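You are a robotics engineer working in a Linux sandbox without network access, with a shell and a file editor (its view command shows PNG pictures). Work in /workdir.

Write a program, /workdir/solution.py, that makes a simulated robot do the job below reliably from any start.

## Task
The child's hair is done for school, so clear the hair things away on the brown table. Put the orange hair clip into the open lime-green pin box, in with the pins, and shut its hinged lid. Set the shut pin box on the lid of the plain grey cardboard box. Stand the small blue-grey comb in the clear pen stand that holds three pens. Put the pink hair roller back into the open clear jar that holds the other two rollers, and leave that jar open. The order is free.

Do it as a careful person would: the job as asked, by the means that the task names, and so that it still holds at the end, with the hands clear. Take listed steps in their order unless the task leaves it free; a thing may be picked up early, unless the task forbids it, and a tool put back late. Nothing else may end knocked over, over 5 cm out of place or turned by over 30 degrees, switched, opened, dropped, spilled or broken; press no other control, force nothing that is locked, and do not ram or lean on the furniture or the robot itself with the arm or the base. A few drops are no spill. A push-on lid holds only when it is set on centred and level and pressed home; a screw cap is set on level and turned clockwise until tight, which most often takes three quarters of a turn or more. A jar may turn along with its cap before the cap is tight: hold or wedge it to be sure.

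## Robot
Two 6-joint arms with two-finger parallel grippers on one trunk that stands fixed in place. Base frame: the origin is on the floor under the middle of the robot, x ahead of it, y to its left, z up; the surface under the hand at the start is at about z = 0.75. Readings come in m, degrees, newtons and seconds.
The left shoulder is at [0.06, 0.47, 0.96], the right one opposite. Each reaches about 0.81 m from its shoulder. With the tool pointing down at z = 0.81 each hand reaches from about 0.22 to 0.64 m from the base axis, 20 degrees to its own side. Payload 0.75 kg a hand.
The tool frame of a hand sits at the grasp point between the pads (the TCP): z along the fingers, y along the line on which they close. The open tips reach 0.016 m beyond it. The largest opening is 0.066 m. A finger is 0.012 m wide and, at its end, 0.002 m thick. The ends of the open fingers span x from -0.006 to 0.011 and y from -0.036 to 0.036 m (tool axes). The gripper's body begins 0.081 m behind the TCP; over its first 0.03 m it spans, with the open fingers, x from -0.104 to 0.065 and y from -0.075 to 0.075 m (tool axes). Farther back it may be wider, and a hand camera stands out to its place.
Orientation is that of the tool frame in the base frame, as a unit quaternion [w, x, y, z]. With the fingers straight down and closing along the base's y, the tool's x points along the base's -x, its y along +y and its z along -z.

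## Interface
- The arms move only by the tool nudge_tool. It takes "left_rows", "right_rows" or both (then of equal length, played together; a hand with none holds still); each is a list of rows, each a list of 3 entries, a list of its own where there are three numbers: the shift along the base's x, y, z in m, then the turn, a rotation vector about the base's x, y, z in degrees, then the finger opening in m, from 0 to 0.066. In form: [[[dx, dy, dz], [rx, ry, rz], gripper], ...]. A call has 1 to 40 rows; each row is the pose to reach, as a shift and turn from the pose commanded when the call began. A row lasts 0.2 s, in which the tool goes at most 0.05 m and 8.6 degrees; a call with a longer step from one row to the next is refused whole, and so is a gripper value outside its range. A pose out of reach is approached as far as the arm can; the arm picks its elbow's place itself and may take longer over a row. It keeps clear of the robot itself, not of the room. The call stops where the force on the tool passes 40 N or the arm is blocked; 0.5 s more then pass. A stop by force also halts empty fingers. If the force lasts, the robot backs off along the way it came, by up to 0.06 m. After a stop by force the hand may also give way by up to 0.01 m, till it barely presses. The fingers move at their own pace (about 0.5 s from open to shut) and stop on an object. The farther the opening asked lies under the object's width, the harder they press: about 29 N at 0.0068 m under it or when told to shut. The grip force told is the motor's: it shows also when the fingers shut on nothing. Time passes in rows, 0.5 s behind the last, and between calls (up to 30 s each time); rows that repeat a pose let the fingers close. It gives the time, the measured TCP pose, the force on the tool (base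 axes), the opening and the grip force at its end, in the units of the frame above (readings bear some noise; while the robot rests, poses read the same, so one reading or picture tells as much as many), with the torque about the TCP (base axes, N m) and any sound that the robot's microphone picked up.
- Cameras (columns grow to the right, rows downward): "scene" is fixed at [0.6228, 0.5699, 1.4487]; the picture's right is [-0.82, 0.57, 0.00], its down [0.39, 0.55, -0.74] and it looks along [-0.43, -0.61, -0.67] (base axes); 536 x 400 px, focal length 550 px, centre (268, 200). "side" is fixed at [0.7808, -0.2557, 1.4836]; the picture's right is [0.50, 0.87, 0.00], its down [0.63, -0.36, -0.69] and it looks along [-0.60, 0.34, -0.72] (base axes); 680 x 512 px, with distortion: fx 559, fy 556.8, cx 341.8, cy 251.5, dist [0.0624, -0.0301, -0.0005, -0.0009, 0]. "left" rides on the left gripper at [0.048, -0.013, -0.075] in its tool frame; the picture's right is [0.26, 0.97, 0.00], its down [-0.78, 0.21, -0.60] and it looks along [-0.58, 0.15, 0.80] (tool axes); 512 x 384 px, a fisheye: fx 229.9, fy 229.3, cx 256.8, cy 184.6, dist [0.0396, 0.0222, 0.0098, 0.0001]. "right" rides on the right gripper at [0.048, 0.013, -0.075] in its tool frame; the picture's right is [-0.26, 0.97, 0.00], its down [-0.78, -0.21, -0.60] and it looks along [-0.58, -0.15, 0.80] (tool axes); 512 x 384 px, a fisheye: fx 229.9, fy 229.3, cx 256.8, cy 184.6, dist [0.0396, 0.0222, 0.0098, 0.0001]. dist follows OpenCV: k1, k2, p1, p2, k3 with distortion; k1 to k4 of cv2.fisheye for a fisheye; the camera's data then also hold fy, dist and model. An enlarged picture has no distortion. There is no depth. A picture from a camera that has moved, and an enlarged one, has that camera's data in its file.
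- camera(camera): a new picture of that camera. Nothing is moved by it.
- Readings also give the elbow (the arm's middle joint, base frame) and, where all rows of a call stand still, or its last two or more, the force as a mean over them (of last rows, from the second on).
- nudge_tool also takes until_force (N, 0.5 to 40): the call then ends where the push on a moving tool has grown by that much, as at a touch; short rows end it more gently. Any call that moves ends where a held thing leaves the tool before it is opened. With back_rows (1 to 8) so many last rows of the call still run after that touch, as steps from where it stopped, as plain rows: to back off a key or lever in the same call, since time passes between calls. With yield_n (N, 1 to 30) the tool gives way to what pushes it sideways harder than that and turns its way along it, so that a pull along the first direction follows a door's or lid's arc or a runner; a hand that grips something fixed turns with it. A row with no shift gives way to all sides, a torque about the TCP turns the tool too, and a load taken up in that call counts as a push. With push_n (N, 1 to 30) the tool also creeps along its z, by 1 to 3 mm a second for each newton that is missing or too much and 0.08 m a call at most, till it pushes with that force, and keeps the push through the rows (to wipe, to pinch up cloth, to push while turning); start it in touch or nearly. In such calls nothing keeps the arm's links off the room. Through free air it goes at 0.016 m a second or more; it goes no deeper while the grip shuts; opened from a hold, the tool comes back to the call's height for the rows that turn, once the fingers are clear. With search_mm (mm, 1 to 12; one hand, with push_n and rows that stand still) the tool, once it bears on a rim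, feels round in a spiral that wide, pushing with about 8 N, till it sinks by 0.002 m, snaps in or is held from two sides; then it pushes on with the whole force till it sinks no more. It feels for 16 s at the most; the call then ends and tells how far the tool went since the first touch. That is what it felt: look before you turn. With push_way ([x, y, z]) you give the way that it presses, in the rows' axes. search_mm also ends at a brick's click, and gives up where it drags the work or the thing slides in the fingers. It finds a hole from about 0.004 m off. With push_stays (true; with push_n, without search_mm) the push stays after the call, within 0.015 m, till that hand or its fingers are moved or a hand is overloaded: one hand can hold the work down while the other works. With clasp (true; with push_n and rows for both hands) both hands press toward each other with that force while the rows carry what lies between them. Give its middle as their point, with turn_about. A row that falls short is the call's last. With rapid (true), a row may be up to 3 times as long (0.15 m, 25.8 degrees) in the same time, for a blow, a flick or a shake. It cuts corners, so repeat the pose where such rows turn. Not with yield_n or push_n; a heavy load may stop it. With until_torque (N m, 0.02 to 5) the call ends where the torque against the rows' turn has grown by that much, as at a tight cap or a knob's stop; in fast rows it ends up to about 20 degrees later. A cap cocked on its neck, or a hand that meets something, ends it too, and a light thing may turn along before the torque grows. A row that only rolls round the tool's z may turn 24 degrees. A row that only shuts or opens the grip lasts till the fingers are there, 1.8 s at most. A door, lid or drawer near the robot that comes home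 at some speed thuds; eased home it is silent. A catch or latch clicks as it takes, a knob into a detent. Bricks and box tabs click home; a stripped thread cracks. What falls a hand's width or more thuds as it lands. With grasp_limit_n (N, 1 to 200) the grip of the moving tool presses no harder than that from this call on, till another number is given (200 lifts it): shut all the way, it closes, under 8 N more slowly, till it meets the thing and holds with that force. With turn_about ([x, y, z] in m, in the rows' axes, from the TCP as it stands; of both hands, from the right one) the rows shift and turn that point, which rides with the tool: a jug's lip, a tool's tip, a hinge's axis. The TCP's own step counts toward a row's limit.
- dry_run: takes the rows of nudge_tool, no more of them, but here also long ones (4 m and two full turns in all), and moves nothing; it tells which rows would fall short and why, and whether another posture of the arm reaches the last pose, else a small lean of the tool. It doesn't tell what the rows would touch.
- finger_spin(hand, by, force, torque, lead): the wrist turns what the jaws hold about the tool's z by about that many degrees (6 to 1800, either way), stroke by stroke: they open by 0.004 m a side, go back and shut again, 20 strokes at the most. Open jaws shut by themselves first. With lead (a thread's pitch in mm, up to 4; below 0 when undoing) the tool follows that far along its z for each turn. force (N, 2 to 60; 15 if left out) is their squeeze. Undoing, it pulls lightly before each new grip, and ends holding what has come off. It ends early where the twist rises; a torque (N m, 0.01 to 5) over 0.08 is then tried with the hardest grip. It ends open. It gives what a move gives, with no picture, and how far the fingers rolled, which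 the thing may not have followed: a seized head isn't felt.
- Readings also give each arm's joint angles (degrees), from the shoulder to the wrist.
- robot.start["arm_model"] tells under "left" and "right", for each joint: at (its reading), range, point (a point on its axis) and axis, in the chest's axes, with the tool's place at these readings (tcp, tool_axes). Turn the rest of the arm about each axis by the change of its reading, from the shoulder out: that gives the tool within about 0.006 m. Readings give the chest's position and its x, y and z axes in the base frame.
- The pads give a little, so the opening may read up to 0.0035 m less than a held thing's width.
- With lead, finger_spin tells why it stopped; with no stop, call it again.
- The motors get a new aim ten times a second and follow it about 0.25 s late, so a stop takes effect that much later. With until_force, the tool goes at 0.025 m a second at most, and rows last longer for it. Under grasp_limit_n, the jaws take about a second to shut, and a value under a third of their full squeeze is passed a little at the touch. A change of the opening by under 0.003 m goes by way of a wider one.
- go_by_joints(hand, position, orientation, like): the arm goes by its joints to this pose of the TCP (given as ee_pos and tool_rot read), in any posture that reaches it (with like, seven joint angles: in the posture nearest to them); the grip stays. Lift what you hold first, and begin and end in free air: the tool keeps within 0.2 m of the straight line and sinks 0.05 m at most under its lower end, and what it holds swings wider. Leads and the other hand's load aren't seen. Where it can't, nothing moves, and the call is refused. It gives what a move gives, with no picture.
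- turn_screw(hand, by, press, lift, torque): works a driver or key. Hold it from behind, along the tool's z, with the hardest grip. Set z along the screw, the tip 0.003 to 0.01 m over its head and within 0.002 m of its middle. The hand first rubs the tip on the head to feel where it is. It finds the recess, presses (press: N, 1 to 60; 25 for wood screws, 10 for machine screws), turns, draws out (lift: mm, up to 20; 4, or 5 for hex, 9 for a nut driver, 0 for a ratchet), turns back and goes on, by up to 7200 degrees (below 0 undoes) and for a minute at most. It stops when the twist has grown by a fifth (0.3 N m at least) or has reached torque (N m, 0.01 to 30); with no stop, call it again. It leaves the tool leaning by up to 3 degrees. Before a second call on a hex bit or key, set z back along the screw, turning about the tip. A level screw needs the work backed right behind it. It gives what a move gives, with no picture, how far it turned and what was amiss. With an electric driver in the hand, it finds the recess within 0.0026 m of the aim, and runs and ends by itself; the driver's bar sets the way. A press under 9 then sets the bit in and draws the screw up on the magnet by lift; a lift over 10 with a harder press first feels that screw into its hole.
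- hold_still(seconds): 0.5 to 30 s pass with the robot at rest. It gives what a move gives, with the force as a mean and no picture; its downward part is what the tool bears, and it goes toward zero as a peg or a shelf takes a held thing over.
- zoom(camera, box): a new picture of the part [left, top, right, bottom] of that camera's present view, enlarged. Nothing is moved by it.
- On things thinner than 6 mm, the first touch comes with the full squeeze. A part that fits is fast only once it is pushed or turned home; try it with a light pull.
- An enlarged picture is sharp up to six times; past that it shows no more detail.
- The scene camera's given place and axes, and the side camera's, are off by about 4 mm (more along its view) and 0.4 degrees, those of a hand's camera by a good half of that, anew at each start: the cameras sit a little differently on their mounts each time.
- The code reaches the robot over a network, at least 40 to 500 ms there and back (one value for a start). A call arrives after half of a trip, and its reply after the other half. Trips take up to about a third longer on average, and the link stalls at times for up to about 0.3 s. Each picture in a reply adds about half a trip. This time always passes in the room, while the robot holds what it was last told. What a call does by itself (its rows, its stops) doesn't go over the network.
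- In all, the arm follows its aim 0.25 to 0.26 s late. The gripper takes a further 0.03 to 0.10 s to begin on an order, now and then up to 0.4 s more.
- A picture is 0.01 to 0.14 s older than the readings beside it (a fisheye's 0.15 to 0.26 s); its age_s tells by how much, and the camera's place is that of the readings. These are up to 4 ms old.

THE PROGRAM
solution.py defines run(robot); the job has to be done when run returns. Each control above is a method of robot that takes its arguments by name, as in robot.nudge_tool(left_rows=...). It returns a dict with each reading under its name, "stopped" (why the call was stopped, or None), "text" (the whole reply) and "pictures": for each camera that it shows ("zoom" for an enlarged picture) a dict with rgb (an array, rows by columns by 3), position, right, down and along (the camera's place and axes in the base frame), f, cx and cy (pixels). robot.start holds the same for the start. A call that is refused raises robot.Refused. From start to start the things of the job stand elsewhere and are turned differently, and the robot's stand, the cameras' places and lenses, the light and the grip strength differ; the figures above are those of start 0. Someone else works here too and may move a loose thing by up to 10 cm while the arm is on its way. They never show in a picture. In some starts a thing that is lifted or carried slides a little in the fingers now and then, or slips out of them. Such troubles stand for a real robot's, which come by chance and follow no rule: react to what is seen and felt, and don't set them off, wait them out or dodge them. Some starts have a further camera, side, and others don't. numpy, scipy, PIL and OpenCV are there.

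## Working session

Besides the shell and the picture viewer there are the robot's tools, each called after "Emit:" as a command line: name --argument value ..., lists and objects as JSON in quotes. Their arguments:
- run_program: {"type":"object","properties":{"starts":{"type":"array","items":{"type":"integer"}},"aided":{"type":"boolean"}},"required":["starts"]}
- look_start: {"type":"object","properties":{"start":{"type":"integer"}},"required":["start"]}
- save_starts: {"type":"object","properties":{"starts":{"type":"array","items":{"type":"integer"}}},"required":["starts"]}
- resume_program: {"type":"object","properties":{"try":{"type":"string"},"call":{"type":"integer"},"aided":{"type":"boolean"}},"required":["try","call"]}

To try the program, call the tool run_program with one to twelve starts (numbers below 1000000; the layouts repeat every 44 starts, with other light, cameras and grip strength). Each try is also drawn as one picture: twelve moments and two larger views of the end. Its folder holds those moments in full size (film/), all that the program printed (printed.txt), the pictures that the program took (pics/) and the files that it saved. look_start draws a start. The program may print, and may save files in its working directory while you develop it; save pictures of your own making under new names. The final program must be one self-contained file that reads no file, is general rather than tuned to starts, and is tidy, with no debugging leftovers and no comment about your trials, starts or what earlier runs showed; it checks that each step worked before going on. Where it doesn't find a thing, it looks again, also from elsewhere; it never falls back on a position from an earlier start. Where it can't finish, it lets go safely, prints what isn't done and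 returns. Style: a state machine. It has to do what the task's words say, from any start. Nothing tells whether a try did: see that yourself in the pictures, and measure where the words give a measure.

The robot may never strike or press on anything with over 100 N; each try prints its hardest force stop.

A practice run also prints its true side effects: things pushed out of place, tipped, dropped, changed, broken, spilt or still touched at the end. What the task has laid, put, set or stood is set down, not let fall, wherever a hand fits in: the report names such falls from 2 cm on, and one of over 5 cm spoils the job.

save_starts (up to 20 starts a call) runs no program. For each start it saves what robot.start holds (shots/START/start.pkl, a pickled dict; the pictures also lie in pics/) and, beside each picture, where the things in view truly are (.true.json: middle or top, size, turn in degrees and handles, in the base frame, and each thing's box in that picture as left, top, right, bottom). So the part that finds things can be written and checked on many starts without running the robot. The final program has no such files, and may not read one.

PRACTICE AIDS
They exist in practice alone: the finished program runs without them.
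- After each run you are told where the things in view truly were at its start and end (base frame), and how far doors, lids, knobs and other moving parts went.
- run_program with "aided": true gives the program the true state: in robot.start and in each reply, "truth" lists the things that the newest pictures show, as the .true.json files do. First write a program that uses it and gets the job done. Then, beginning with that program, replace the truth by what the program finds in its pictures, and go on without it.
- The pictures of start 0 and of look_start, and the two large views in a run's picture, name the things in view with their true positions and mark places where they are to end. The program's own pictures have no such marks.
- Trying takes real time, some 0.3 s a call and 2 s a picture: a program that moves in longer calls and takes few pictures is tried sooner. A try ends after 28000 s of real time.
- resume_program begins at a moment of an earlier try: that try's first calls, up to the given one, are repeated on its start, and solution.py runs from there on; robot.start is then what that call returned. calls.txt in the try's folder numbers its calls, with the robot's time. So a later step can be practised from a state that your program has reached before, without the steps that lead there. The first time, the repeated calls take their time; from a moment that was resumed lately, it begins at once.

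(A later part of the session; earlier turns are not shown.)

```bash
cd /workdir; cat src/10_base.py src/30_arm.py
```

```text
"""Clears the hair things away: roller into the jar, comb into the pen stand, clip into the pin box, which is then
shut and set on the grey box.

The hand cameras are placed by matching the table's wood grain to a map made at the start, which also teaches each
arm how far its readings are off. Things are found by fitting their outlines to the pictures. Grasps and places are
chosen by cost, for reach and for room. The state machine at the end of the file runs

    survey -> choose -> pick -> deliver -> verify -> choose -> ... -> finish

with shut and drag in place of pick and deliver where a step needs them, and recover after any trouble.
"""

import copy
import itertools
from collections import Counter, namedtuple

import cv2
import numpy as np
from scipy.linalg import block_diag
from scipy.ndimage import binary_fill_holes, gaussian_filter1d, minimum_filter1d
from scipy.sparse import csr_matrix
from scipy.sparse.csgraph import dijkstra
from scipy.spatial import cKDTree
from scipy.spatial.transform import Rotation

TABLE = 0.75
UP = np.array([0.0, 0.0, 1.0])
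DOWNWARD = np.diag([-1.0, 1.0, -1.0])
RAD = np.pi / 180


class Trouble(Exception):
    """A step did not work out; the state machine decides what to try next."""


# ---------------------------------------------------------------- geometry

def turn(axis, angle):
    """Rotation matrices about coordinate axis 0, 1 or 2, for any array of angles."""
    angle = np.asarray(angle, float)
    i, j = (axis + 1) % 3, (axis + 2) % 3
    R = np.zeros(angle.shape + (3, 3))
    R[..., axis, axis] = 1
    R[..., i, i] = R[..., j, j] = np.cos(angle)
    R[..., j, i] = np.sin(angle)
    R[..., i, j] = -R[..., j, i]
    return R


def from_rotvec(v):
    return Rotation.from_rotvec(v).as_matrix()


def to_rotvec(R):
    return Rotation.from_matrix(R).as_rotvec()


def wrap(angle):
    return (angle + np.pi) % (2 * np.pi) - np.pi


def norm(v):
    return np.linalg.norm(v, axis=-1)


def unit(v):
    return v / (norm(v)[..., None] + 1e-12)


def blur(image, sigma):
    return cv2.GaussianBlur(image, (0, 0), sigma)


def grid(*axes):
    """Every combination of the given values, one a row."""
    return np.stack(np.meshgrid(*axes, indexing="ij"), -1).reshape(-1, len(axes)).astype(float)


class Pose:
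    """A rigid transform, or an array of them."""

    def __init__(self, p=(0, 0, 0), R=np.eye(3)):
        p, R = np.asarray(p, float), np.asarray(R, float)
        shape = np.broadcast_shapes(p.shape[:-1], R.shape[:-2])
        self.p, self.R = np.broadcast_to(p, shape + (3,)), np.broadcast_to(R, shape + (3, 3))

    def __matmul__(self, other):
        return Pose(self.p + (self.R @ other.p[..., None])[..., 0], self.R @ other.R)

    def __getitem__(self, index):
        return Pose(self.p[index], self.R[index])

    def __len__(self):
        return len(self.p)

    def inv(self):
        R = self.R.swapaxes(-1, -2)
        return Pose(-(R @ self.p[..., None])[..., 0], R)

    def apply(self, points):
        return points @ self.R.swapaxes(-1, -2) + self.p[..., None, :]

    def shifted(self, by):
        return Pose(self.p + by, self.R)

    def nudged(self, step):
        """Shifted by step[:3] and turned about its own origin by the rotation vector step[3:]."""
        return Pose(self.p + step[..., :3], from_rotvec(step[..., 3:]) @ self.R)

    def step_to(self, other):
        return np.concatenate([other.p - self.p, to_rotvec(other.R @ self.R.swapaxes(-1, -2))], -1)

    @property
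    def yaw(self):
        return np.arctan2(self.R[..., 1, 0], self.R[..., 0, 0])


def standing(x, y, yaw=0.0, z=TABLE):
    return Pose(np.stack(np.broadcast_arrays(x, y, z), -1), turn(2, yaw))


def upright(pose):
    return abs(pose.R[2, 2]) > 0.7


def pose_spread(metres, degrees):
    """The covariance of a pose that is so uncertain in every direction."""
    return np.diag(np.repeat([metres, degrees * RAD], 3) ** 2)


def kalman(x, P, H, innovation, noise):
    gain = P @ H.T @ np.linalg.inv(H @ P @ H.T + noise)
    P = P - gain @ H @ P
    return x + gain @ innovation, (P + P.T) / 2


# ---------------------------------------------------------------- arms

# A hand's frame has the tool's axes and its origin midway between the fingertips.
TIPS = Pose([0.003, 0, 0.016])
FULLY_OPEN, FIRST_TOUCH, SQUEEZE = 0.066, 2, 20
# An upward force that is more than the joints' friction reads while the hand sinks.
BEARING = 9

# A finger by distance from its tip: half its width, and its inner and outer face beyond half the opening.
FINGER = np.array([[0.0, 0.0052, 0.0, 0.0023], [0.01, 0.0083, 0.0007, 0.007], [0.03, 0.0145, 0.002, 0.0165],
                   [0.05, 0.0205, 0.003, 0.025], [0.062, 0.026, 0.003, 0.027], [0.1, 0.026, 0.003, 0.027]])
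TIP_OUTLINE = np.array([[0.0109, 0.0166, -0.03], [0.0052, 0.0023, 0], [0.0052, 0, 0], [-0.0045, 0, 0],
                        [-0.0147, 0.0027, -0.03]])

# How an arm's errors wander while a joint turns by 15 degrees.
DRIFT = np.diag(np.r_[[0.12 * RAD] * 6, [0.0004] * 3, np.zeros(11)] ** 2)

# In an arm with a straighter elbow than this, friction alone reads as a large force while shoulder and elbow turn
# against each other.
STRETCHED = 48 * RAD


def bent(q, least):
    """Joint positions drawn in towards the shoulder until the elbow is bent by at least so much."""
    return q + np.maximum(least - q[..., 2:3], 0) * [0, -0.43, 1, 0, -0.57, 0]


def unstretched(path):
    """The path, continued until the arm is no longer stretched: up by the shoulder, then down by the elbow."""
    last, lack = path[-1], STRETCHED - path[-1, 2]
    if lack <= 0:
        return path
    lifted = last + [0, -0.43 * lack - 0.01, -0.005, 0, 0.43 * lack, 0]
    return np.vstack([path, np.linspace(last, lifted, 5)[1:], np.linspace(lifted, bent(last, STRETCHED), 6)[1:]])


def strain(q):
    """The cost of a stretched arm."""
    return 3 * np.clip((STRETCHED + 8 * RAD - q[..., 2]) / (20 * RAD), 0, None) ** 2


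class Arm:
    """One arm: its kinematics, what its joints' friction does, and how far its readings are off."""

    def __init__(self, robot, name):
        self.robot, self.name = robot, name
        model = robot.start["arm_model"][name]
        point = np.array(model["point"])
        self.shoulder = point[1] + robot.start["chest position"]
        upper = point[3] - point[1]
        self.lengths = norm(upper), norm(point[5] - point[3]), norm(np.array(model["tcp"]) - point[5])
        self.crook = np.arctan2(norm(upper[:2]), upper[2]) - model["at"][1] * RAD
        low, high = np.array(model["range"])[[0, 1, 3, 4, 5, 6]].T
        self.low = np.maximum(low + 4, [-180, -180, 29, -180, 12, -180]) * RAD
        self.high = (high - [4, 2.5, 25, 4, 4, 4]) * RAD
        self.clicked = False
        self.read(robot.start)
        self.asked = min(self.opening, FULLY_OPEN)
        self.mount = (self.reading @ TIPS).inv() @ View(robot.start["pictures"][name]).pose

        # Friction: a joint's aim leads it the way it last moved, and must cross a dead band to turn it round.
        self.band = np.array([0.13, 1.3, 0.38, 0.13, 0.2, 0.15]) * RAD
        self._assume_rest(np.array([0, 0.6, 0, 0, 0, 0]))

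        # Joint offsets (6), the map's frame against the base (6), the camera's mount (6), sag (2).
        self.errors = np.zeros(20)
        self.error_cov = np.diag(np.r_[[3 * RAD] * 6, [0.006] * 3, [0.4 * RAD] * 3,
                                       [0.0025] * 3, [0.25 * RAD] * 3, [1.5 * RAD] * 2] ** 2)
        tcp = self._slopes(lambda e: self.true_pose(self.q, e))[:3] * (np.arange(20) < 6)
        self.errors, self.error_cov = kalman(self.errors, self.error_cov, tcp, np.zeros(3), 0.006 ** 2 * np.eye(3))
        self.first_guess = self.errors, self.error_cov

    def read(self, reply):
        w, x, y, z = reply[self.name + "_tool_rot"]
        self.reading = Pose(reply[self.name + "_ee_pos"], Rotation.from_quat([x, y, z, w]).as_matrix())
        self.q = self.inverse(self.reading)
        self.opening, self.squeeze = reply[self.name + "_opening"], reply[self.name + "_grip_force"]
        self.push = reply[self.name + "_wrist_force"][2]
        self.clicked = self.clicked or "click" in str(reply.get("heard"))

    # Kinematics of the TCP, in the robot's own frame.

    def _links(self, q):
        swing = turn(2, q[..., 0])
        upper, fore = swing @ turn(1, q[..., 1] + self.crook), swing @ turn(1, q[..., 1] + q[..., 2])
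        return upper, fore, fore @ turn(2, q[..., 3]) @ turn(1, q[..., 4]) @ turn(2, q[..., 5])

    def forward(self, q):
        links = self._links(q)
        return Pose(self.shoulder + sum(n * M[..., 2] for n, M in zip(self.lengths, links)), links[2])

    def skeleton(self, q):
        """Shoulder, elbow, wrist and TCP."""
        steps = [n * M[..., 2] for n, M in zip(self.lengths, self._links(q))]
        return self.shoulder + np.cumsum(np.stack([0 * steps[0]] + steps, -2), -2)

    def inverse(self, pose):
        a, b, c = self.lengths
        wrist = pose.p - c * pose.R[..., 2] - self.shoulder
        bend = np.arccos(np.clip((norm(wrist) ** 2 - a * a - b * b) / (2 * a * b), -1, 1))
        lean = np.arctan2(norm(wrist[..., :2]), wrist[..., 2]) - np.arctan2(b * np.sin(bend), a + b * np.cos(bend))
        swing = np.arctan2(wrist[..., 1], wrist[..., 0])
        W = (turn(2, swing) @ turn(1, lean + bend)).swapaxes(-1, -2) @ pose.R
        return np.stack([swing, lean - self.crook, bend + self.crook, np.arctan2(W[..., 1, 2], W[..., 0, 2]),
                         np.arccos(np.clip(W[..., 2, 2], -1, 1)), np.arctan2(W[..., 2, 1], -W[..., 2, 0])], -1)

    def slack(self, q):
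        """How far the joints are from their limits, a straight elbow and a straight wrist; below 0 is out."""
        return np.minimum(q - self.low, self.high - q).min(-1)

    # The hand's true pose, in the map's frame.

    def _load(self, q):
        """Gravity's pull on each joint, about 1 in a middling posture."""
        upper, fore = np.sin(q[..., 1] + self.crook), np.sin(q[..., 1] + q[..., 2])
        return np.stack(np.broadcast_arrays(0, upper + 0.6 * fore, fore, 0, 0, 0), -1)

    def _offsets(self, q, errors):
        return errors[:6] + (self._load(q) - 1) * np.r_[0, errors[18:], 0, 0, 0]

    @staticmethod
    def _map_frame(errors):
        middle = Pose([0.45, 0, TABLE])
        return middle.nudged(errors[6:12]) @ middle.inv()

    def true_pose(self, q, errors=None):
        errors = self.errors if errors is None else errors
        return self._map_frame(errors) @ self.forward(q + self._offsets(q, errors)) @ TIPS

    def joints_for(self, pose):
        q = self.inverse(self._map_frame(self.errors).inv() @ pose @ TIPS.inv())
        return q - self._offsets(q, self.errors)

    def raised(self, q, rise, slant=0):
        """Joint positions on the hand's way up, at first on a slant, as nearly as the joints allow."""
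        heights = np.linspace(0, rise, 2 + int(rise / 0.014))[:, None]
        path = self.joints_for(self.true_pose(q).shifted(heights * UP + np.minimum(heights, 0.05) * slant))
        path = bent(np.where(np.abs(path - q).max(0) < 1.2, path, q), min(q[2] - 0.5 * RAD, STRETCHED))
        return np.clip(path, np.minimum(self.low, q), np.maximum(self.high, q))

    @property
    def pose(self):
        return self.true_pose(self.q)

    def lens_pose(self, errors=None):
        """The camera's pose in the hand's frame."""
        return self.mount.nudged((self.errors if errors is None else errors)[12:18])

    def camera(self, q, errors=None):
        return self.true_pose(q, errors) @ self.lens_pose(errors)

    def _slopes(self, pose_of):
        here = pose_of(self.errors)
        return np.array([here.step_to(pose_of(self.errors + e)) for e in 1e-5 * np.eye(20)]).T / 1e-5

    def hide_in(self, view):
        """Marks what this arm covers in a fixed camera's picture."""
        joints, cube = self.skeleton(self.q), grid(*[[-1, 1]] * 3)
        for a, b in zip(joints[:2], joints[1:]):
            view.hide(np.vstack([a + 0.05 * cube, b + 0.05 * cube]))
        view.hide(self.pose.apply(np.vstack([cube * [0.085, 0.075, 0.05] + [-0.03, 0, -0.15],
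                                             cube * [0.015, 0.045, 0.005], cube * 0.04 + [0, 0, -0.22]])))

    def hide_fingers(self, view):
        """Marks what the fingers and their rail cover in this hand's own picture."""
        own = view.at(self.lens_pose())
        back, half, inner, outer = np.array([np.interp(np.arange(0, 0.1, 0.005), FINGER[:, 0], c) for c in FINGER.T])
        for side in (-1, 1):
            own.hide(np.vstack([np.stack([s * (x + 0.0004), side * (self.opening / 2 + y), 0.0004 - back], -1)
                                for s in (-1, 1) for x, y in ((half, inner), (0.003 + 0.55 * half, outer))]))
        rows, columns = np.indices(view.hidden.shape)
        view.hidden[(rows > 0.8 * len(rows)) | (np.hypot(columns - view.c[0], rows - view.c[1]) > 1.1 * view.f[0])] = 1

    def find_fingertips(self, views):
        """Learns how the camera sits on its mount from the outline of the fully open fingers."""
        red, _, blue = np.mean([v.rgb for v in views], 0, dtype=np.float32).transpose(2, 0, 1)
        backdrop = blur(np.minimum(red + 1.5 * np.abs(red - blue), 190), 0.7)
        own, shift = views[0].at(self.lens_pose()), np.zeros(3)
        for span, count in ((0.007, 19), (0.001, 7), (0.0003, 7)):
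            shifts = shift + grid(*[np.linspace(-span, span, count)] * 3)
            contrast = 0
            for side, (start, points) in itertools.product((1, -1), ((0, 16), (2, 6), (3, 16))):
                ends = (TIP_OUTLINE[start:start + 2] + [0, FULLY_OPEN / 2, 0]) * [1, side, 1]
                px = np.float32(own.project(np.linspace(*ends, points + 2)[1:-1] - shifts[:, None]))
                out = np.float32(side * unit(px[:, -1:] - px[:, :1])[..., ::-1] * [-1, 1])
                outside, inside = (cv2.remap(backdrop, px + s * out, None, cv2.INTER_LINEAR) for s in (1, -1))
                contrast = contrast + (outside - inside).sum(1)
            shift = shifts[contrast.argmax()]
        H = self._slopes(lambda e: self.lens_pose(e).inv())[:3]
        self.errors, self.error_cov = kalman(self.errors, self.error_cov, H, -shift @ own.pose.R,
                                             0.0004 ** 2 * np.eye(3))

    def _camera_slopes(self, q):
        return self._slopes(lambda e: self.camera(q, e))

    def unlearn(self, views):
        """Forgets all but the mount; gives where these pictures' cameras are then expected, with slopes and noise."""
        learnt = self.errors
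        poses, slopes = [self.camera(v.q) for v in views], [self._camera_slopes(v.q) for v in views]
        self.errors, self.error_cov = self.first_guess
        self.find_fingertips(views)
        return ([pose.nudged(H @ (self.errors - learnt)) for pose, H in zip(poses, slopes)], np.vstack(slopes),
                block_diag(*[2 * H @ DRIFT @ H.T + pose_spread(0.0005, 0.06) for H in slopes]))

    def locate(self, view, table):
        """Finds the true pose of this hand's picture on the map and learns the arm's errors from it."""
        self.reading = view.pose @ (TIPS @ self.mount).inv()
        view.q = self.q = self.inverse(self.reading)
        self.hide_fingers(view)
        H, before = self._camera_slopes(self.q), self.errors
        found = table.locate(view.at(self.camera(self.q)), H @ self.error_cov @ H.T)
        if found:
            for _ in range(2):
                H = self._camera_slopes(self.q)
                miss = self.camera(self.q).step_to(found[0]) + H @ (self.errors - before)
                self.errors, cov = kalman(before, self.error_cov, H, miss, found[1] + pose_spread(0.0002, 0.06))
            self.error_cov = cov
        view.pose = self.camera(self.q)
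        return found is not None

    # Moving.

    def _without_droop(self, q):
        return q - self._load(q) * np.array([0, 1.2, 0.4, 0, 0, 0]) * RAD

    def _assume_rest(self, way):
        self.way, self.lead = way, way * self.band
        self.aim = self.forward(self._without_droop(self.q) + self.lead)

    def _send(self, aims, **options):
        """Plays the joints' aims as rows, in as many calls as that takes; gives why it stopped, if it did."""
        poses = self.forward(np.array(aims))
        index = 0
        while index < len(poses):
            rows, last = [], np.zeros(6)
            while index < len(poses) and len(rows) < 36 and norm(last[3:]) < 110 * RAD:
                step = self.aim.step_to(poses[index])
                parts = int(max(norm(step[:3] - last[:3]) / 0.048, norm(step[3:] - last[3:]) / (8.2 * RAD))) + 1
                rows += list(np.linspace(last, step, parts + 1)[1:])
                last, index = step, index + 1
            rows = [[r[:3].tolist(), (r[3:] / RAD).tolist(), self.asked] for r in rows]
            reply = self.robot.nudge_tool(**{self.name + "_rows": rows}, **options)
            self.read(reply)
            self.aim = poses[index - 1]
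            if reply["stopped"]:
                return reply["stopped"]
        return None

    def follow(self, path, touching=False, retries=4):
        """Runs through joint positions, with the aims leading by as much as friction holds the joints back."""
        start = self.q
        way, last, aims = self.way, start, []
        for q in path:
            moves = np.abs(q - last) > 0.05 * RAD
            way, last = np.where(moves, np.sign(q - last), way), np.where(moves, q, last)
            aims.append(self._without_droop(q) + self.lead + (way - self.way) * self.band)
        stopped = self._send(aims)
        travel = np.minimum(np.abs(self.q - start) / (15 * RAD), 3)
        self.error_cov = self.error_cov + DRIFT * np.r_[travel, [travel.max()] * 14]
        if stopped:
            self._assume_rest(np.zeros(6))
            if "force" in stopped and self.q[2] < STRETCHED + 4 * RAD and retries and not touching:
                return self.follow(path[norm(path - self.q).argmin():], retries=retries - 1)
            raise Trouble(f"the {self.name} arm stopped: {stopped}")
        self.way, self.lead = way, aims[-1] - self._without_droop(path[-1] if touching else self.q)

    def line_to(self, goal, speed=0.012):
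        """The joint positions along a straight line; speed is in metres a row."""
        step = self.pose.step_to(goal)
        count = int(max(norm(step[:3]) / speed, norm(step[3:]) / (5 * RAD))) + 1
        return self.joints_for(self.pose.nudged(np.linspace(0, 1, count + 1)[1:, None] * step))

    def move(self, goal, speed=0.012, within=None, touching=False):
        """Goes straight to the goal; with within, corrects until it is that near, height counting half."""
        path = self.line_to(goal, speed)
        if self.slack(path).min() < min(-2 * RAD, self.slack(self.q) - RAD):
            raise Trouble(f"the {self.name} arm can't reach along that line")
        self.follow(path, touching)
        for _ in range(4 if within else 0):
            if norm((goal.p - self.pose.p) * [1, 1, 0.5]) < within:
                break
            self.follow(self.line_to(goal, 0.002))

    def grip(self, opening, force=SQUEEZE):
        """Sets the fingers and waits for them; gives the opening that they reach."""
        self.asked = float(np.clip(opening, 0, FULLY_OPEN))
        rows = [[[0, 0, 0], [0, 0, 0], self.asked]] * 3
        for _ in range(2):
            reply = self.robot.nudge_tool(**{self.name + "_rows": rows}, grasp_limit_n=force)
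            self.read(reply)
            if not reply["stopped"]:
                break
            self._assume_rest(np.zeros(6))
        return self.opening

    def open(self):
        if self.asked < FULLY_OPEN:
            self.grip(FULLY_OPEN)

    def take(self):
        """Closes gently and then firmly, waiting longer if the squeeze is slow to come; gives the opening."""
        self.grip(0, FIRST_TOUCH)
        self.grip(0)
        return self.opening if self.squeeze > 0.7 * SQUEEZE else self.grip(0)

    def release(self, opening, way_out):
        """Opens the fingers; where they jam in a holder, and so would lift it, they come out a little first."""
        self.grip(opening)
        for _ in range(3):
            if self.opening < self.asked - 0.0006:
                self.grip(self.opening - 0.0025)
                self.move(self.pose.shifted(0.004 * way_out), 0.002)
                self.grip(opening)

    def ease(self):
        """Stops pressing, without leaving what the hand bears on."""
        self.move(self.pose, touching=True)

    def touch_down(self, start, farthest):
        """Sinks from the start in short moves until the hand or its load bears on something; tells whether it does."""
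        bearing = max(self.push + 2.5, BEARING)
        for depth in np.arange(0.0025, farthest, 0.0025):
            self.move(start.shifted(-depth * UP), touching=True)
            if self.push > bearing:
                return True
        return False
```

```bash
cd /workdir; cat src/80_job.py
```

```text
# ---------------------------------------------------------------- the job

# Each step with the step that must be done before it, and its words.
STEPS = {"roller": (None, "put the roller into the jar"), "comb": (None, "stand the comb in the pen stand"),
         "clip": (None, "put the clip into the pin box"), "lid": ("clip", "shut the pin box"),
         "pin box": ("lid", "set the pin box on the grey box")}

# Where the left hand looks over the table from, as x, y and heading, in turn for each survey; the right one mirrors it.
LOOKOUTS = ([(0.28, 0.08, -15), (0.51, 0.28, -90), (0.4, 0.24, -105)],
            [(0.4, 0.12, -45), (0.48, 0.2, -90), (0.28, 0.28, -105)])
PARKED = (0.28, 0.47, 0)
# The costs up to which a plan is easy and from which it is hard.
EASY, HARD = 8.0, 14.0
MOST_TRIES, MOST_TROUBLES, MOST_SEARCHES = 14, 16, 6
# An open lid swings back by this factor, and no harm done, if a finger brushes it.
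LID_GIVE = 1.08

# What is in the hand: the opening that holds it, and where in the hand its model fits the pictures.
Held = namedtuple("Held", "opening look")


def lookout(arm, x, y, heading):
    side = np.sign(arm.shoulder[1])
    return Pose([x, side * y, 1.0], turn(2, side * heading * RAD) @ DOWNWARD)


class Job:
    """The state machine: each state is a method that gives the next state."""

    def __init__(self, robot):
        self.robot, self.scene = robot, Scene()
        self.arms = [Arm(robot, name) for name in ("left", "right")]
        self.done, self.tries = set(), Counter()
        self.step = self.name = self.holder = self.plan = self.held = None
        self.eye, self.calibrated = View(robot.start["pictures"]["scene"]).pose, False
        self.scene.table.add(self.fixed_view(robot.start["pictures"]["scene"]))

    # Looking.

    def picture(self, camera):
        return self.robot.camera(camera=camera)["pictures"][camera]

    def fixed_view(self, picture):
        view = View(picture).at(self.eye)
        for arm in self.arms:
            arm.hide_in(view)
        self.hide_load(view)
        return view

    def hide_load(self, view):
        if self.held:
            view.hide(self.arm.pose.apply((self.load()[:, None] + grid(*[[-0.002, 0.002]] * 3)).reshape(-1, 3)))

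    def look(self):
        view = View(self.picture(self.arm.name))
        view.located = self.arm.locate(view, self.scene.table)
        return view

    def tour(self, spots):
        """Looks down on the table from these spots and adds the pictures that match to its map; gives those."""
        self.arm.open()
        views = []
        for spot in spots:
            self.travel(lookout(self.arm, *spot))
            view = self.look()
            if view.located:
                self.scene.table.add(view)
                views.append(view)
        if not views:
            raise Trouble(f"the {self.arm.name} hand's pictures don't match the table")
        return views

    def calibrate(self, overview, tours):
        """Fits all pictures at once to each other and to their cameras' readings, which makes the map true to scale."""
        views, along = [overview, *itertools.chain(*tours.values())], np.r_[overview.pose.R[:, 2], 0, 0, 0]
        expected, spreads = [overview.pose], [pose_spread(0.004, 0.4) + 0.005 ** 2 * np.outer(along, along)]
        guesses = {arm: arm.unlearn(own) for arm, own in tours.items()}
        for arm, (poses, H, noise) in guesses.items():
            expected += poses
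            spreads.append(H @ arm.error_cov @ H.T + noise)
        self.scene.table.adjust(views, expected, block_diag(*spreads))
        for arm, (poses, H, noise) in guesses.items():
            miss = np.concatenate([pose.step_to(view.pose) for pose, view in zip(poses, tours[arm])])
            arm.errors, arm.error_cov = kalman(arm.errors, arm.error_cov, H, miss, noise)
        self.eye, self.calibrated, self.scene.table = overview.pose, True, TableMap()
        for view in views:
            self.scene.table.add(view)

    def inspect(self, name):
        """Close views of a thing from two sides."""
        target = self.scene.pose(name).p * [1, 1, 0] + self.scene.body(name)[:, 2].max() * UP
        points, headings = self.scene.points(), (-60 * RAD, 60 * RAD)
        choices = {arm: [vantage(arm, target, 0.075, heading, points) for heading in headings] for arm in self.arms}
        self.use(min(self.arms, key=lambda arm: sum(c for c, _ in choices[arm]) - 0.5 * (arm is self.arm)))
        views = []
        for cost, hand in sorted(choices[self.arm], key=lambda c: norm(self.arm.joints_for(c[1]) - self.arm.q)):
            if np.isfinite(cost):
                self.travel(hand)
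                self.arm.open()
                views.append(self.look())
        if not views:
            raise Trouble(f"no hand can look at the {name}")
        return views

    def peek(self, name, view):
        """Steps aside to where the fingers and their load hide least of the thing, and looks from there."""
        arm, body = self.arm, self.scene.body(name)[None]
        shifts = grid(*[np.arange(-0.09, 0.1, 0.03)] * 2, [0.01, 0.04])
        hands = arm.pose.shifted(shifts)
        shown = np.array([view.at(hand @ arm.lens_pose()).sample(view.cue(View.shown), body).mean() for hand in hands])
        joints = arm.joints_for(hands)
        able = (arm.slack(joints) > 0) & (clearance(hands, arm.opening, self.load(), self.obstacles()) > 0.015)
        if able.any():
            self.travel(hands[np.where(able, shown - 1.5 * norm(shifts) - 0.2 * strain(joints), -np.inf).argmax()])
        view = self.look()
        self.hide_load(view)
        return view

    def has_moved(self, name, view):
        """Finds a thing again in this view, with the scene camera's help if need be; tells whether it was moved."""
        before = self.scene.pose(name)
        if not (self.scene.follow(name, [view])
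                or self.scene.follow(name, [view, self.fixed_view(self.picture("scene"))])):
            raise Trouble(f"the {name} is no longer where it was")
        step = before.step_to(self.scene.pose(name))
        return norm(step[:3]) > 0.005 or norm(step[3:]) > 6 * RAD

    def sight_load(self, view, spread):
        """Where in the hand the picture shows the load, if it may have slid by so much between the pads."""
        hand = self.arm.pose
        thing = hand @ self.held.look
        shape = shape_of(self.name, thing)
        modes = pivoting(thing, hand, [0.002, 0.0004, 0.002], [1, 4 if shape.solids else 1, 1]) * spread
        seen = fit([view], shape, thing, modes, self.scene.things[self.name].angle)
        return seen._replace(pose=hand.inv() @ seen.pose)

    def check_hold(self, view):
        """Makes sure that the thing is still held, notes how it sits, and tells whether that is as before."""
        if abs(self.arm.opening - self.held.opening) > 0.004 or self.arm.opening < 0.001:
            raise Trouble(f"the {self.name} has slipped")
        steady, *slid = (self.sight_load(view, spread) for spread in (0.15, 1, 3))
        seen = best_of(slid)
        if seen.quality < max(1.3 * steady.quality, steady.quality + 0.08, CONVINCING[self.name]):
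            return True
        self.plan = self.plan._replace(grasp=self.plan.grasp @ self.held.look @ seen.pose.inv())
        self.held = self.held._replace(look=seen.pose)
        return False

    # Moving.

    def load(self):
        """Points on what the hand carries, in its frame."""
        if not self.held:
            return np.zeros((1, 3))
        return self.plan.grasp.inv().apply(SHAPES[self.name].body(self.scene.things[self.name].angle)[::3])

    def obstacles(self):
        return self.scene.points(self.name if self.held else None)

    def travel(self, hand):
        terms = self.arm, hand, self.load(), self.obstacles()
        path = low_route(*terms, self.scene.table) if self.held else None
        self.arm.follow(route(*terms, CARRYING_PACE if self.held else PACE) if path is None else path)

    def park(self):
        if norm(self.arm.pose.p - lookout(self.arm, *PARKED).p) > 0.04:
            self.travel(lookout(self.arm, *PARKED))

    def use(self, arm):
        if arm is not self.arm:
            self.park()
            self.arm = arm

    def lower(self, hand, rise, until_touch=False):
        """Comes in along the rise in ever shorter moves, and backs out if something is in the way."""
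        distance = (self.arm.pose.p - hand.p) @ unit(rise)
        for left in (0.08, 0.06, 0.04, 0.024, 0.012, 0.004, 0)[:-1 if until_touch else None]:
            if left < distance - 0.007:
                goal = hand.shifted(left * unit(rise))
                self.arm.move(goal, 0.006)
                if (self.arm.pose.p - goal.p) @ unit(rise) > 0.008:
                    self.arm.move(hand.shifted(rise))
                    raise Trouble("something is in the hand's way")
        if until_touch and not self.arm.touch_down(hand.shifted(0.004 * UP), 0.022):
            raise Trouble("nothing is felt under the hand")
        if not until_touch and self.arm.pose.p[2] > hand.p[2] + 0.0025:
            self.arm.move(hand, touching=True)

    def pass_rim(self):
        """Takes the roller past the jar's rim nearer the middle, and only then over to its spot."""
        inwards = 0.6 * (self.scene.pose("jar").p - self.plan.place.p) * [1, 1, 0]
        self.arm.move(self.above_place().shifted(inwards))
        self.arm.move(self.above_place().shifted(inwards - 0.028 * UP), 0.006)
        self.arm.move(self.above_place().shifted(-0.035 * UP), 0.004, within=0.0015)

    def let_go(self, play, rise):
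        """Opens the fingers by the play and draws back along the rise."""
        self.arm.ease()
        pose = self.arm.pose @ self.plan.grasp.inv()
        if not self.holder:
            pose = standing(*pose.apply(SHAPES[self.name].solids[0]).mean(0)[:2], self.plan.place.yaw)
        self.scene.things[self.name] = self.scene.things[self.name]._replace(pose=pose)
        width, self.held = self.held.opening, None
        self.arm.release(width + 0.001 + play, unit(rise))
        self.arm.move(self.arm.pose.shifted(0.5 * rise), 0.004)
        self.arm.move(self.arm.pose.shifted(0.6 * rise))

    # Planning.

    def places(self, name):
        pose, points = self.scene.pose(HOLDERS[name]), self.scene.points(name)
        if name == "roller":
            return places_in_jar(pose, points)
        if name == "comb":
            return places_in_stand(pose, points)
        if name == "clip":
            return places_in_box(pose, self.scene.pose(name), points)
        return places_on_grey_box(pose)

    def stopovers(self, name, arms, hands, costs):
        """Places on the table that these hand poses reach, the cheaper the easier it is to go on from there."""
        poses, own = self.scene.free_spots(name)
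        own = own + 2 * norm(poses.p - self.scene.pose(name).p)
        onward, points = grasps_of(name, Sighting(standing(0, 0), 0.0, 1.0)), self.scene.points(name)
        placing = [placing_costs(arm, onward, self.places(name), points).min(1) for arm in self.arms]
        ahead = cost_by_pose(self.arms, onward.hands, onward.costs + np.array(placing), poses)
        turns = ROLLER_TURNS if name == "roller" else Pose()[None]
        reach = np.min([cost_by_pose(arms, hands, costs, poses @ either_way_up) for either_way_up in turns[:2]], 0)
        best = np.argsort(own + np.minimum(ahead, 20) + reach)[:24]
        ahead = [min((picking_costs(arm, onward, poses[i], points) + cost).min()
                     for arm, cost in zip(self.arms, placing)) for i in best]
        if self.scene.could_spill(name):
            ahead = np.add(ahead, [self.plan_lid(poses[i]).cost + self.hindrance(poses[i]) for i in best])
        return varied(poses[best].shifted(0.0005 * UP), own[best] + np.minimum(ahead, 100), RISE, 0.009, turns)

    def plan_carrying(self, name, direct=True):
        """The best way to carry a thing, and its holder if it goes straight there and not over the table first."""
        pose, others = self.scene.pose(name), self.scene.points(name)
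        grasps, around = grasps_of(name, self.scene.things[name]), np.vstack([others, self.scene.body(name, LID_GIVE)])
        terms = around, others, self.scene.could_spill(name)
        plan = best_plan(self.arms, grasps, pose, self.places(name), *terms) if direct else NO_PLAN
        if plan.cost > EASY:
            picking = [picking_costs(arm, grasps, pose, around) for arm in self.arms]
            stop = best_plan(self.arms, grasps, pose, self.stopovers(name, self.arms, grasps.hands, picking), *terms)
            if stop.cost + 3 < min(plan.cost, 100):
                return stop._replace(cost=stop.cost + 3), None
            if np.isinf(picking).all() and name != "roller" and not self.scene.could_spill(name):
                shifts = grid(*[np.arange(-0.08, 0.081, 0.02)] * 2, [0])
                shifts = shifts[self.scene.table.covers((pose.p + shifts)[:, :2], 0.04)]
                drag = plan_dragging(self.arms, name, self.scene.things[name], shifts, others)
                return drag._replace(cost=drag.cost + HARD), None
        return plan, HOLDERS[name]

    def plan_lid(self, pose):
        box = self.scene.things["pin box"]._replace(pose=pose)
        return plan_shutting(self.arms, box, self.scene.points("pin box", "clip"))

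    def least_picking_cost(self, name, seen, points):
        return min(picking_costs(arm, grasps_of(name, seen), seen.pose, points).min() for arm in self.arms)

    def hindrance(self, box):
        """How much harder the clip is to take with the open pin box at this pose."""
        if "clip" not in self.scene.things:
            return 0.0
        clip, others = self.scene.things["clip"], self.scene.points("pin box", "clip")
        crowded = np.vstack([others, box.apply(SHAPES["pin box"].body(self.scene.things["pin box"].angle))])
        free, hindered = (min(self.least_picking_cost("clip", clip, points), 100) for points in (others, crowded))
        return hindered - free

    def plan_step(self, step):
        """Gives the thing to handle next for this step, the plan and its holder; the open box is moved only in need."""
        if step in ("roller", "comb", "pin box"):
            return step, *self.plan_carrying(step)
        box, others = self.scene.pose("pin box"), self.scene.points("pin box", "clip", "roller")
        shutting = self.plan_lid(box)
        choice = ("pin box", shutting, None) if step == "lid" else ("clip", *self.plan_carrying("clip"))
        taking = self.least_picking_cost("pin box", Sighting(box, 0.0, 1.0), others)
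        hardest = max(choice[1].cost, shutting.cost, taking)
        bearable = np.inf if self.tries["open box"] else EASY if self.tries[step] > 2 else HARD
        if hardest < bearable or self.tries["open box"] > 2:
            return choice
        nearer = ("pin box", *self.plan_carrying("pin box", direct=False))
        return nearer if nearer[1].cost < hardest + 2 else choice

    def plan_placing(self, inertia=1):
        """Chooses the place anew for the grip as it is, on the table if need be; gives the fingers' play there."""
        arm, grasp, hands = self.arm, self.plan.grasp, self.plan.grasp[None]
        grasps = Grasps(hands, np.zeros(1), None, np.array([self.held.opening + 0.001]))
        while True:
            places = self.places(self.name) if self.holder else self.stopovers(self.name, [arm], hands, [np.zeros(1)])
            joints = arm.joints_for(places.poses @ grasp)
            swing = np.abs(joints - arm.joints_for(self.plan.place @ grasp)).max(-1)
            costs = placing_costs(arm, grasps, places, self.obstacles())[0] + inertia * np.minimum(swing, 1.5)
            if self.scene.could_spill(self.name):
                costs += sway_cost(arm, arm.q, joints, grasp)
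            if np.isfinite(costs).any():
                self.plan = self.plan._replace(place=places.poses[costs.argmin()], rise=places.rises[costs.argmin()])
                return places.play
            if not self.holder:
                raise Trouble(f"there is no place to set the {self.name} down")
            self.holder = None

    def above_place(self):
        return (self.plan.place @ self.plan.grasp).shifted(self.plan.rise)

    # The states.

    def survey(self):
        """Looks over the whole table, from other places each time, and finds the things."""
        scene = self.scene
        self.tries["survey"] += 1
        for self.arm in sorted(self.arms, key=lambda arm: arm is not self.arm):
            self.park()
        overview, tours = self.fixed_view(self.picture("scene")), {}
        scene.table.add(overview)
        for self.arm in self.arms[::-1]:
            tours[self.arm] = self.tour(LOOKOUTS[(self.tries["survey"] - 1) % len(LOOKOUTS)] + [PARKED])
        if not self.calibrated:
            self.calibrate(overview, tours)
        views = [overview, *itertools.chain(*tours.values())]
        for name in CONVINCING:
            if name not in self.done and not (name in scene.things and scene.follow(name, views)):
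                scene.contents.pop(name, None)
                scene.find(name, views, may_lie=name == "roller" and (self.tries[name] > 0 or self.tries["survey"] > 2))
        if "pin box" in scene.things and scene.things["pin box"].angle > AJAR:
            self.done.discard("lid")
        scene.map_clutter(views)
        if "stand" in scene.things and "stand" not in scene.contents:
            scene.study_stand(views)
            close = self.inspect("stand")
            scene.follow("stand", views + close)
            scene.study_stand(views + close)
        if "jar" in scene.things and "roller" not in self.done and scene.study_jar(views) != 2:
            scene.study_jar(self.inspect("jar"))
        for name, holder in HOLDERS.items():
            if self.tries[name] and name not in self.done and holder in scene.things and not scene.is_apart(name, 1.4):
                self.check_stowed(name)
        return self.choose

    def choose(self):
        """Takes the first open step that is easy, or else the least hard."""
        steps = [step for step, (before, _) in STEPS.items()
                 if step not in self.done and before in self.done | {None} and self.tries[step] < MOST_TRIES]
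        choices = []
        for step in steps:
            needed = {"pin box"} if step == "lid" else {step, HOLDERS[step]}
            if needed <= set(self.scene.things):
                choices.append((step, *self.plan_step(step)))
                if choices[-1][2].cost < HARD:
                    break
        choices = [choice for choice in choices if np.isfinite(choice[2].cost)]
        self.tries["search"] = 0 if choices else self.tries["search"] + 1
        if not choices:
            if steps and self.tries["search"] < MOST_SEARCHES:
                raise Trouble("no way is seen to " + " or to ".join(STEPS[step][1] for step in steps))
            return self.finish
        self.step, self.name, self.plan, self.holder = min(choices, key=lambda choice: choice[2].cost)
        self.tries[self.step] += 1
        self.use(self.plan.arm)
        return getattr(self, self.plan.state)

    def pick(self):
        """Comes down on the thing, looking twice on the way, and takes it."""
        arm, name, scene, plan = self.arm, self.name, self.scene, self.plan

        def hand():
            return scene.pose(name) @ plan.grasp

        above = hand().shifted(RISE)
        hovers = above.shifted(np.array([-above.R[:, 2], UP, 0.5 * UP, 0 * UP]) * STAND_OFF)
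        joints = arm.joints_for(hovers)
        able = ((arm.slack(joints) > 0) & (np.abs(joints - joints[-1]).max(-1) < 1)
                & (hand_gap(hovers, FULLY_OPEN, scene.points()) > 0.012))
        arm.grip(FULLY_OPEN if able.any() else plan.opening)
        self.travel(hovers[able.argmax() if able.any() else -1])
        if self.has_moved(name, self.look()):
            return self.choose
        arm.grip(plan.opening)
        arm.move(hand().shifted(RISE + 0.015 * UP))
        arm.move(hand().shifted(RISE), 0.006)
        if self.has_moved(name, self.look()):
            arm.follow(arm.raised(arm.q, 0.03))
            return self.choose
        if name == "pin box":
            arm.move(hand().shifted((TABLE + SHUT_HEIGHT + 0.004 - hand().p[2]) * UP), 0.004, within=0.0012)
        flat = scene.body(name)[:, 2].max() < TABLE + 0.01
        self.lower(hand(), RISE, until_touch=flat)
        if arm.pose.p[2] > hand().p[2] + 0.006:
            raise Trouble(f"the fingers don't get down to the {name}")
        if flat:
            arm.ease()
        width = arm.take()
        if not max(0.6 * plan.width - 0.002, 0.0008) < width < plan.width + 0.005:
            arm.grip(plan.opening)
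            raise Trouble(f"the fingers did not close on the {name}")
        view = self.look()
        seen = scene.refit(name, [view], scene.things[name], 0.6)
        if seen.quality > CONVINCING[name]:
            scene.things[name] = seen
        self.plan = self.plan._replace(grasp=scene.pose(name).inv() @ arm.pose)
        self.held = Held(width, self.plan.grasp.inv())
        self.held = self.held._replace(look=self.sight_load(view, 1).pose)
        self.tries["holding"] = 0
        self.tries["open box"] += scene.could_spill(name)
        arm.move(arm.pose.shifted(RISE), 0.006)
        return self.deliver

    def deliver(self):
        """Carries the thing above its place, looks until all is as planned, lowers it and lets go."""
        arm, scene, grasp, just_seen = self.arm, self.scene, self.plan.grasp, False
        self.check_hold(self.look())
        if not self.tries["holding"] and norm(self.plan.grasp.p - grasp.p) > 0.012:
            return self.set_down
        play = self.plan_placing()
        for inertia in 2 ** np.arange(8):
            if norm(arm.pose.step_to(self.above_place()) * [1, 1, 1, 0.1, 0.1, 0.1]) > 0.02:
                self.travel(self.above_place().shifted(0.012 * UP))
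            arm.move(self.above_place(), 0.006)
            view = self.look()
            steady = self.check_hold(view)
            self.hide_load(view)
            if self.holder and not scene.confirm(self.holder, view) and not just_seen:
                view, steady = self.peek(self.holder, view), False
                just_seen = not self.has_moved(self.holder, view)
                if self.holder == "jar":
                    scene.study_jar([view])
            if self.holder or not steady:
                play = self.plan_placing(inertia)
            if steady and norm(arm.pose.step_to(self.above_place()) * [1, 1, 0.5, 0.05, 0.05, 0.05]) < 0.005:
                break
        else:
            raise Trouble(f"the {self.name} can't be lined up with its place")
        if self.holder == "jar":
            self.pass_rim()
        self.lower(self.plan.place @ self.plan.grasp, self.plan.rise, until_touch=self.holder in (None, "grey box"))
        self.let_go(play, self.plan.rise)
        return self.verify

    def shut(self):
        """Swings the lid over with the closed fingertips, so slowly that the box stays put, and presses it home."""
        arm = self.arm
        arm.open()
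        self.travel(self.plan.place.shifted(2 * RISE))
        if self.has_moved("pin box", self.look()):
            return self.choose
        box = self.scene.things["pin box"]
        sweep = Pose(box.pose.apply(lid_sweep(box.angle)), self.plan.place.R)
        arm.grip(0.002)
        self.lower(sweep[0], 2 * RISE)
        arm.clicked = False
        arm.follow(arm.joints_for(sweep[1:-4]))
        for depth in (-0.002, 0.003, 0.007, 0.012, 0.018):
            if not arm.clicked:
                arm.move(sweep[-1].shifted(-depth * UP), 0.003, touching=True)
        arm.move(sweep[-1].shifted(RISE))
        self.scene.things["pin box"] = box._replace(angle=0.0)
        return self.verify

    def drag(self):
        """Presses lightly on a thing that no grasp reaches, and slides it to where one does."""
        arm, scene, plan = self.arm, self.scene, self.plan
        arm.grip(0.002)
        self.travel((scene.pose(self.name) @ plan.grasp).shifted(plan.rise))
        if self.has_moved(self.name, self.look()):
            return self.choose
        self.lower(scene.pose(self.name) @ plan.grasp, plan.rise, until_touch=True)
        way = np.linspace(0, plan.place.p - scene.pose(self.name).p, 25)
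        arm.follow(arm.joints_for(arm.pose.shifted(way - 0.002 * UP)), touching=True)
        arm.move(arm.pose.shifted(plan.rise), 0.006)
        scene.things[self.name] = scene.things[self.name]._replace(pose=plan.place)
        return self.verify

    def check_stowed(self, name):
        views = self.inspect(HOLDERS[name])
        if name != "pin box":
            self.scene.follow(HOLDERS[name], views)
        if self.scene.is_stowed(name, views):
            self.done.add(name)
            self.scene.stow(name)
        elif name in ("roller", "comb") and not self.scene.is_apart(name):
            self.scene.things.pop(name, None)
        return name in self.done

    def verify(self):
        """Looks whether the thing just handled is as it should be."""
        if self.holder:
            if not self.check_stowed(self.name):
                raise Trouble(f"the {self.name} is not seen in its place")
        elif not self.scene.follow(self.name, self.inspect(self.name)):
            raise Trouble(f"the {self.name} is not where it was left")
        elif self.plan.state == "shut" and self.scene.things["pin box"].angle < AJAR:
            self.scene.latched = self.plan.arm.clicked or self.tries["lid"] > 2
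            if self.scene.latched:
                self.scene.things["pin box"] = self.scene.things["pin box"]._replace(angle=0.0)
                self.done.add("lid")
        return self.choose

    def recover(self):
        """With a load, tries its holder once more and then the table; with none, starts again from a fresh look."""
        self.tries["trouble"] += 1
        if self.held and self.arm.grip(0) < max(0.4 * self.held.opening, 0.001):
            self.held = None
        if not self.held:
            self.arm.follow(self.arm.raised(self.arm.q, 0.04))
            return self.survey if self.tries["trouble"] < MOST_TROUBLES else self.finish
        self.tries["holding"] += 1
        self.held = self.held._replace(opening=self.arm.opening)
        if self.tries["holding"] > 1:
            self.holder = None
        return self.deliver if self.tries["holding"] < 4 else self.set_down

    def set_down(self):
        """Lowers a load that is badly held or has nowhere to go straight down, until it rests on something."""
        try:
            self.arm.touch_down(self.arm.pose, self.arm.pose.p[2] - TABLE + 0.01)
        finally:
            self.let_go(0.009, RISE)
        return self.survey

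    def finish(self):
        self.park()


def run(robot):
    job = Job(robot)
    state = job.survey
    while state and job.tries["trouble"] < 2 * MOST_TROUBLES:
        try:
            state = state()
        except (Trouble, robot.Refused, ValueError, cv2.error) as trouble:
            print(f"Trouble: {trouble}")
            state = job.recover
    for step, (_, words) in STEPS.items():
        if step not in job.done:
            print(f"Not done: {words}")
```

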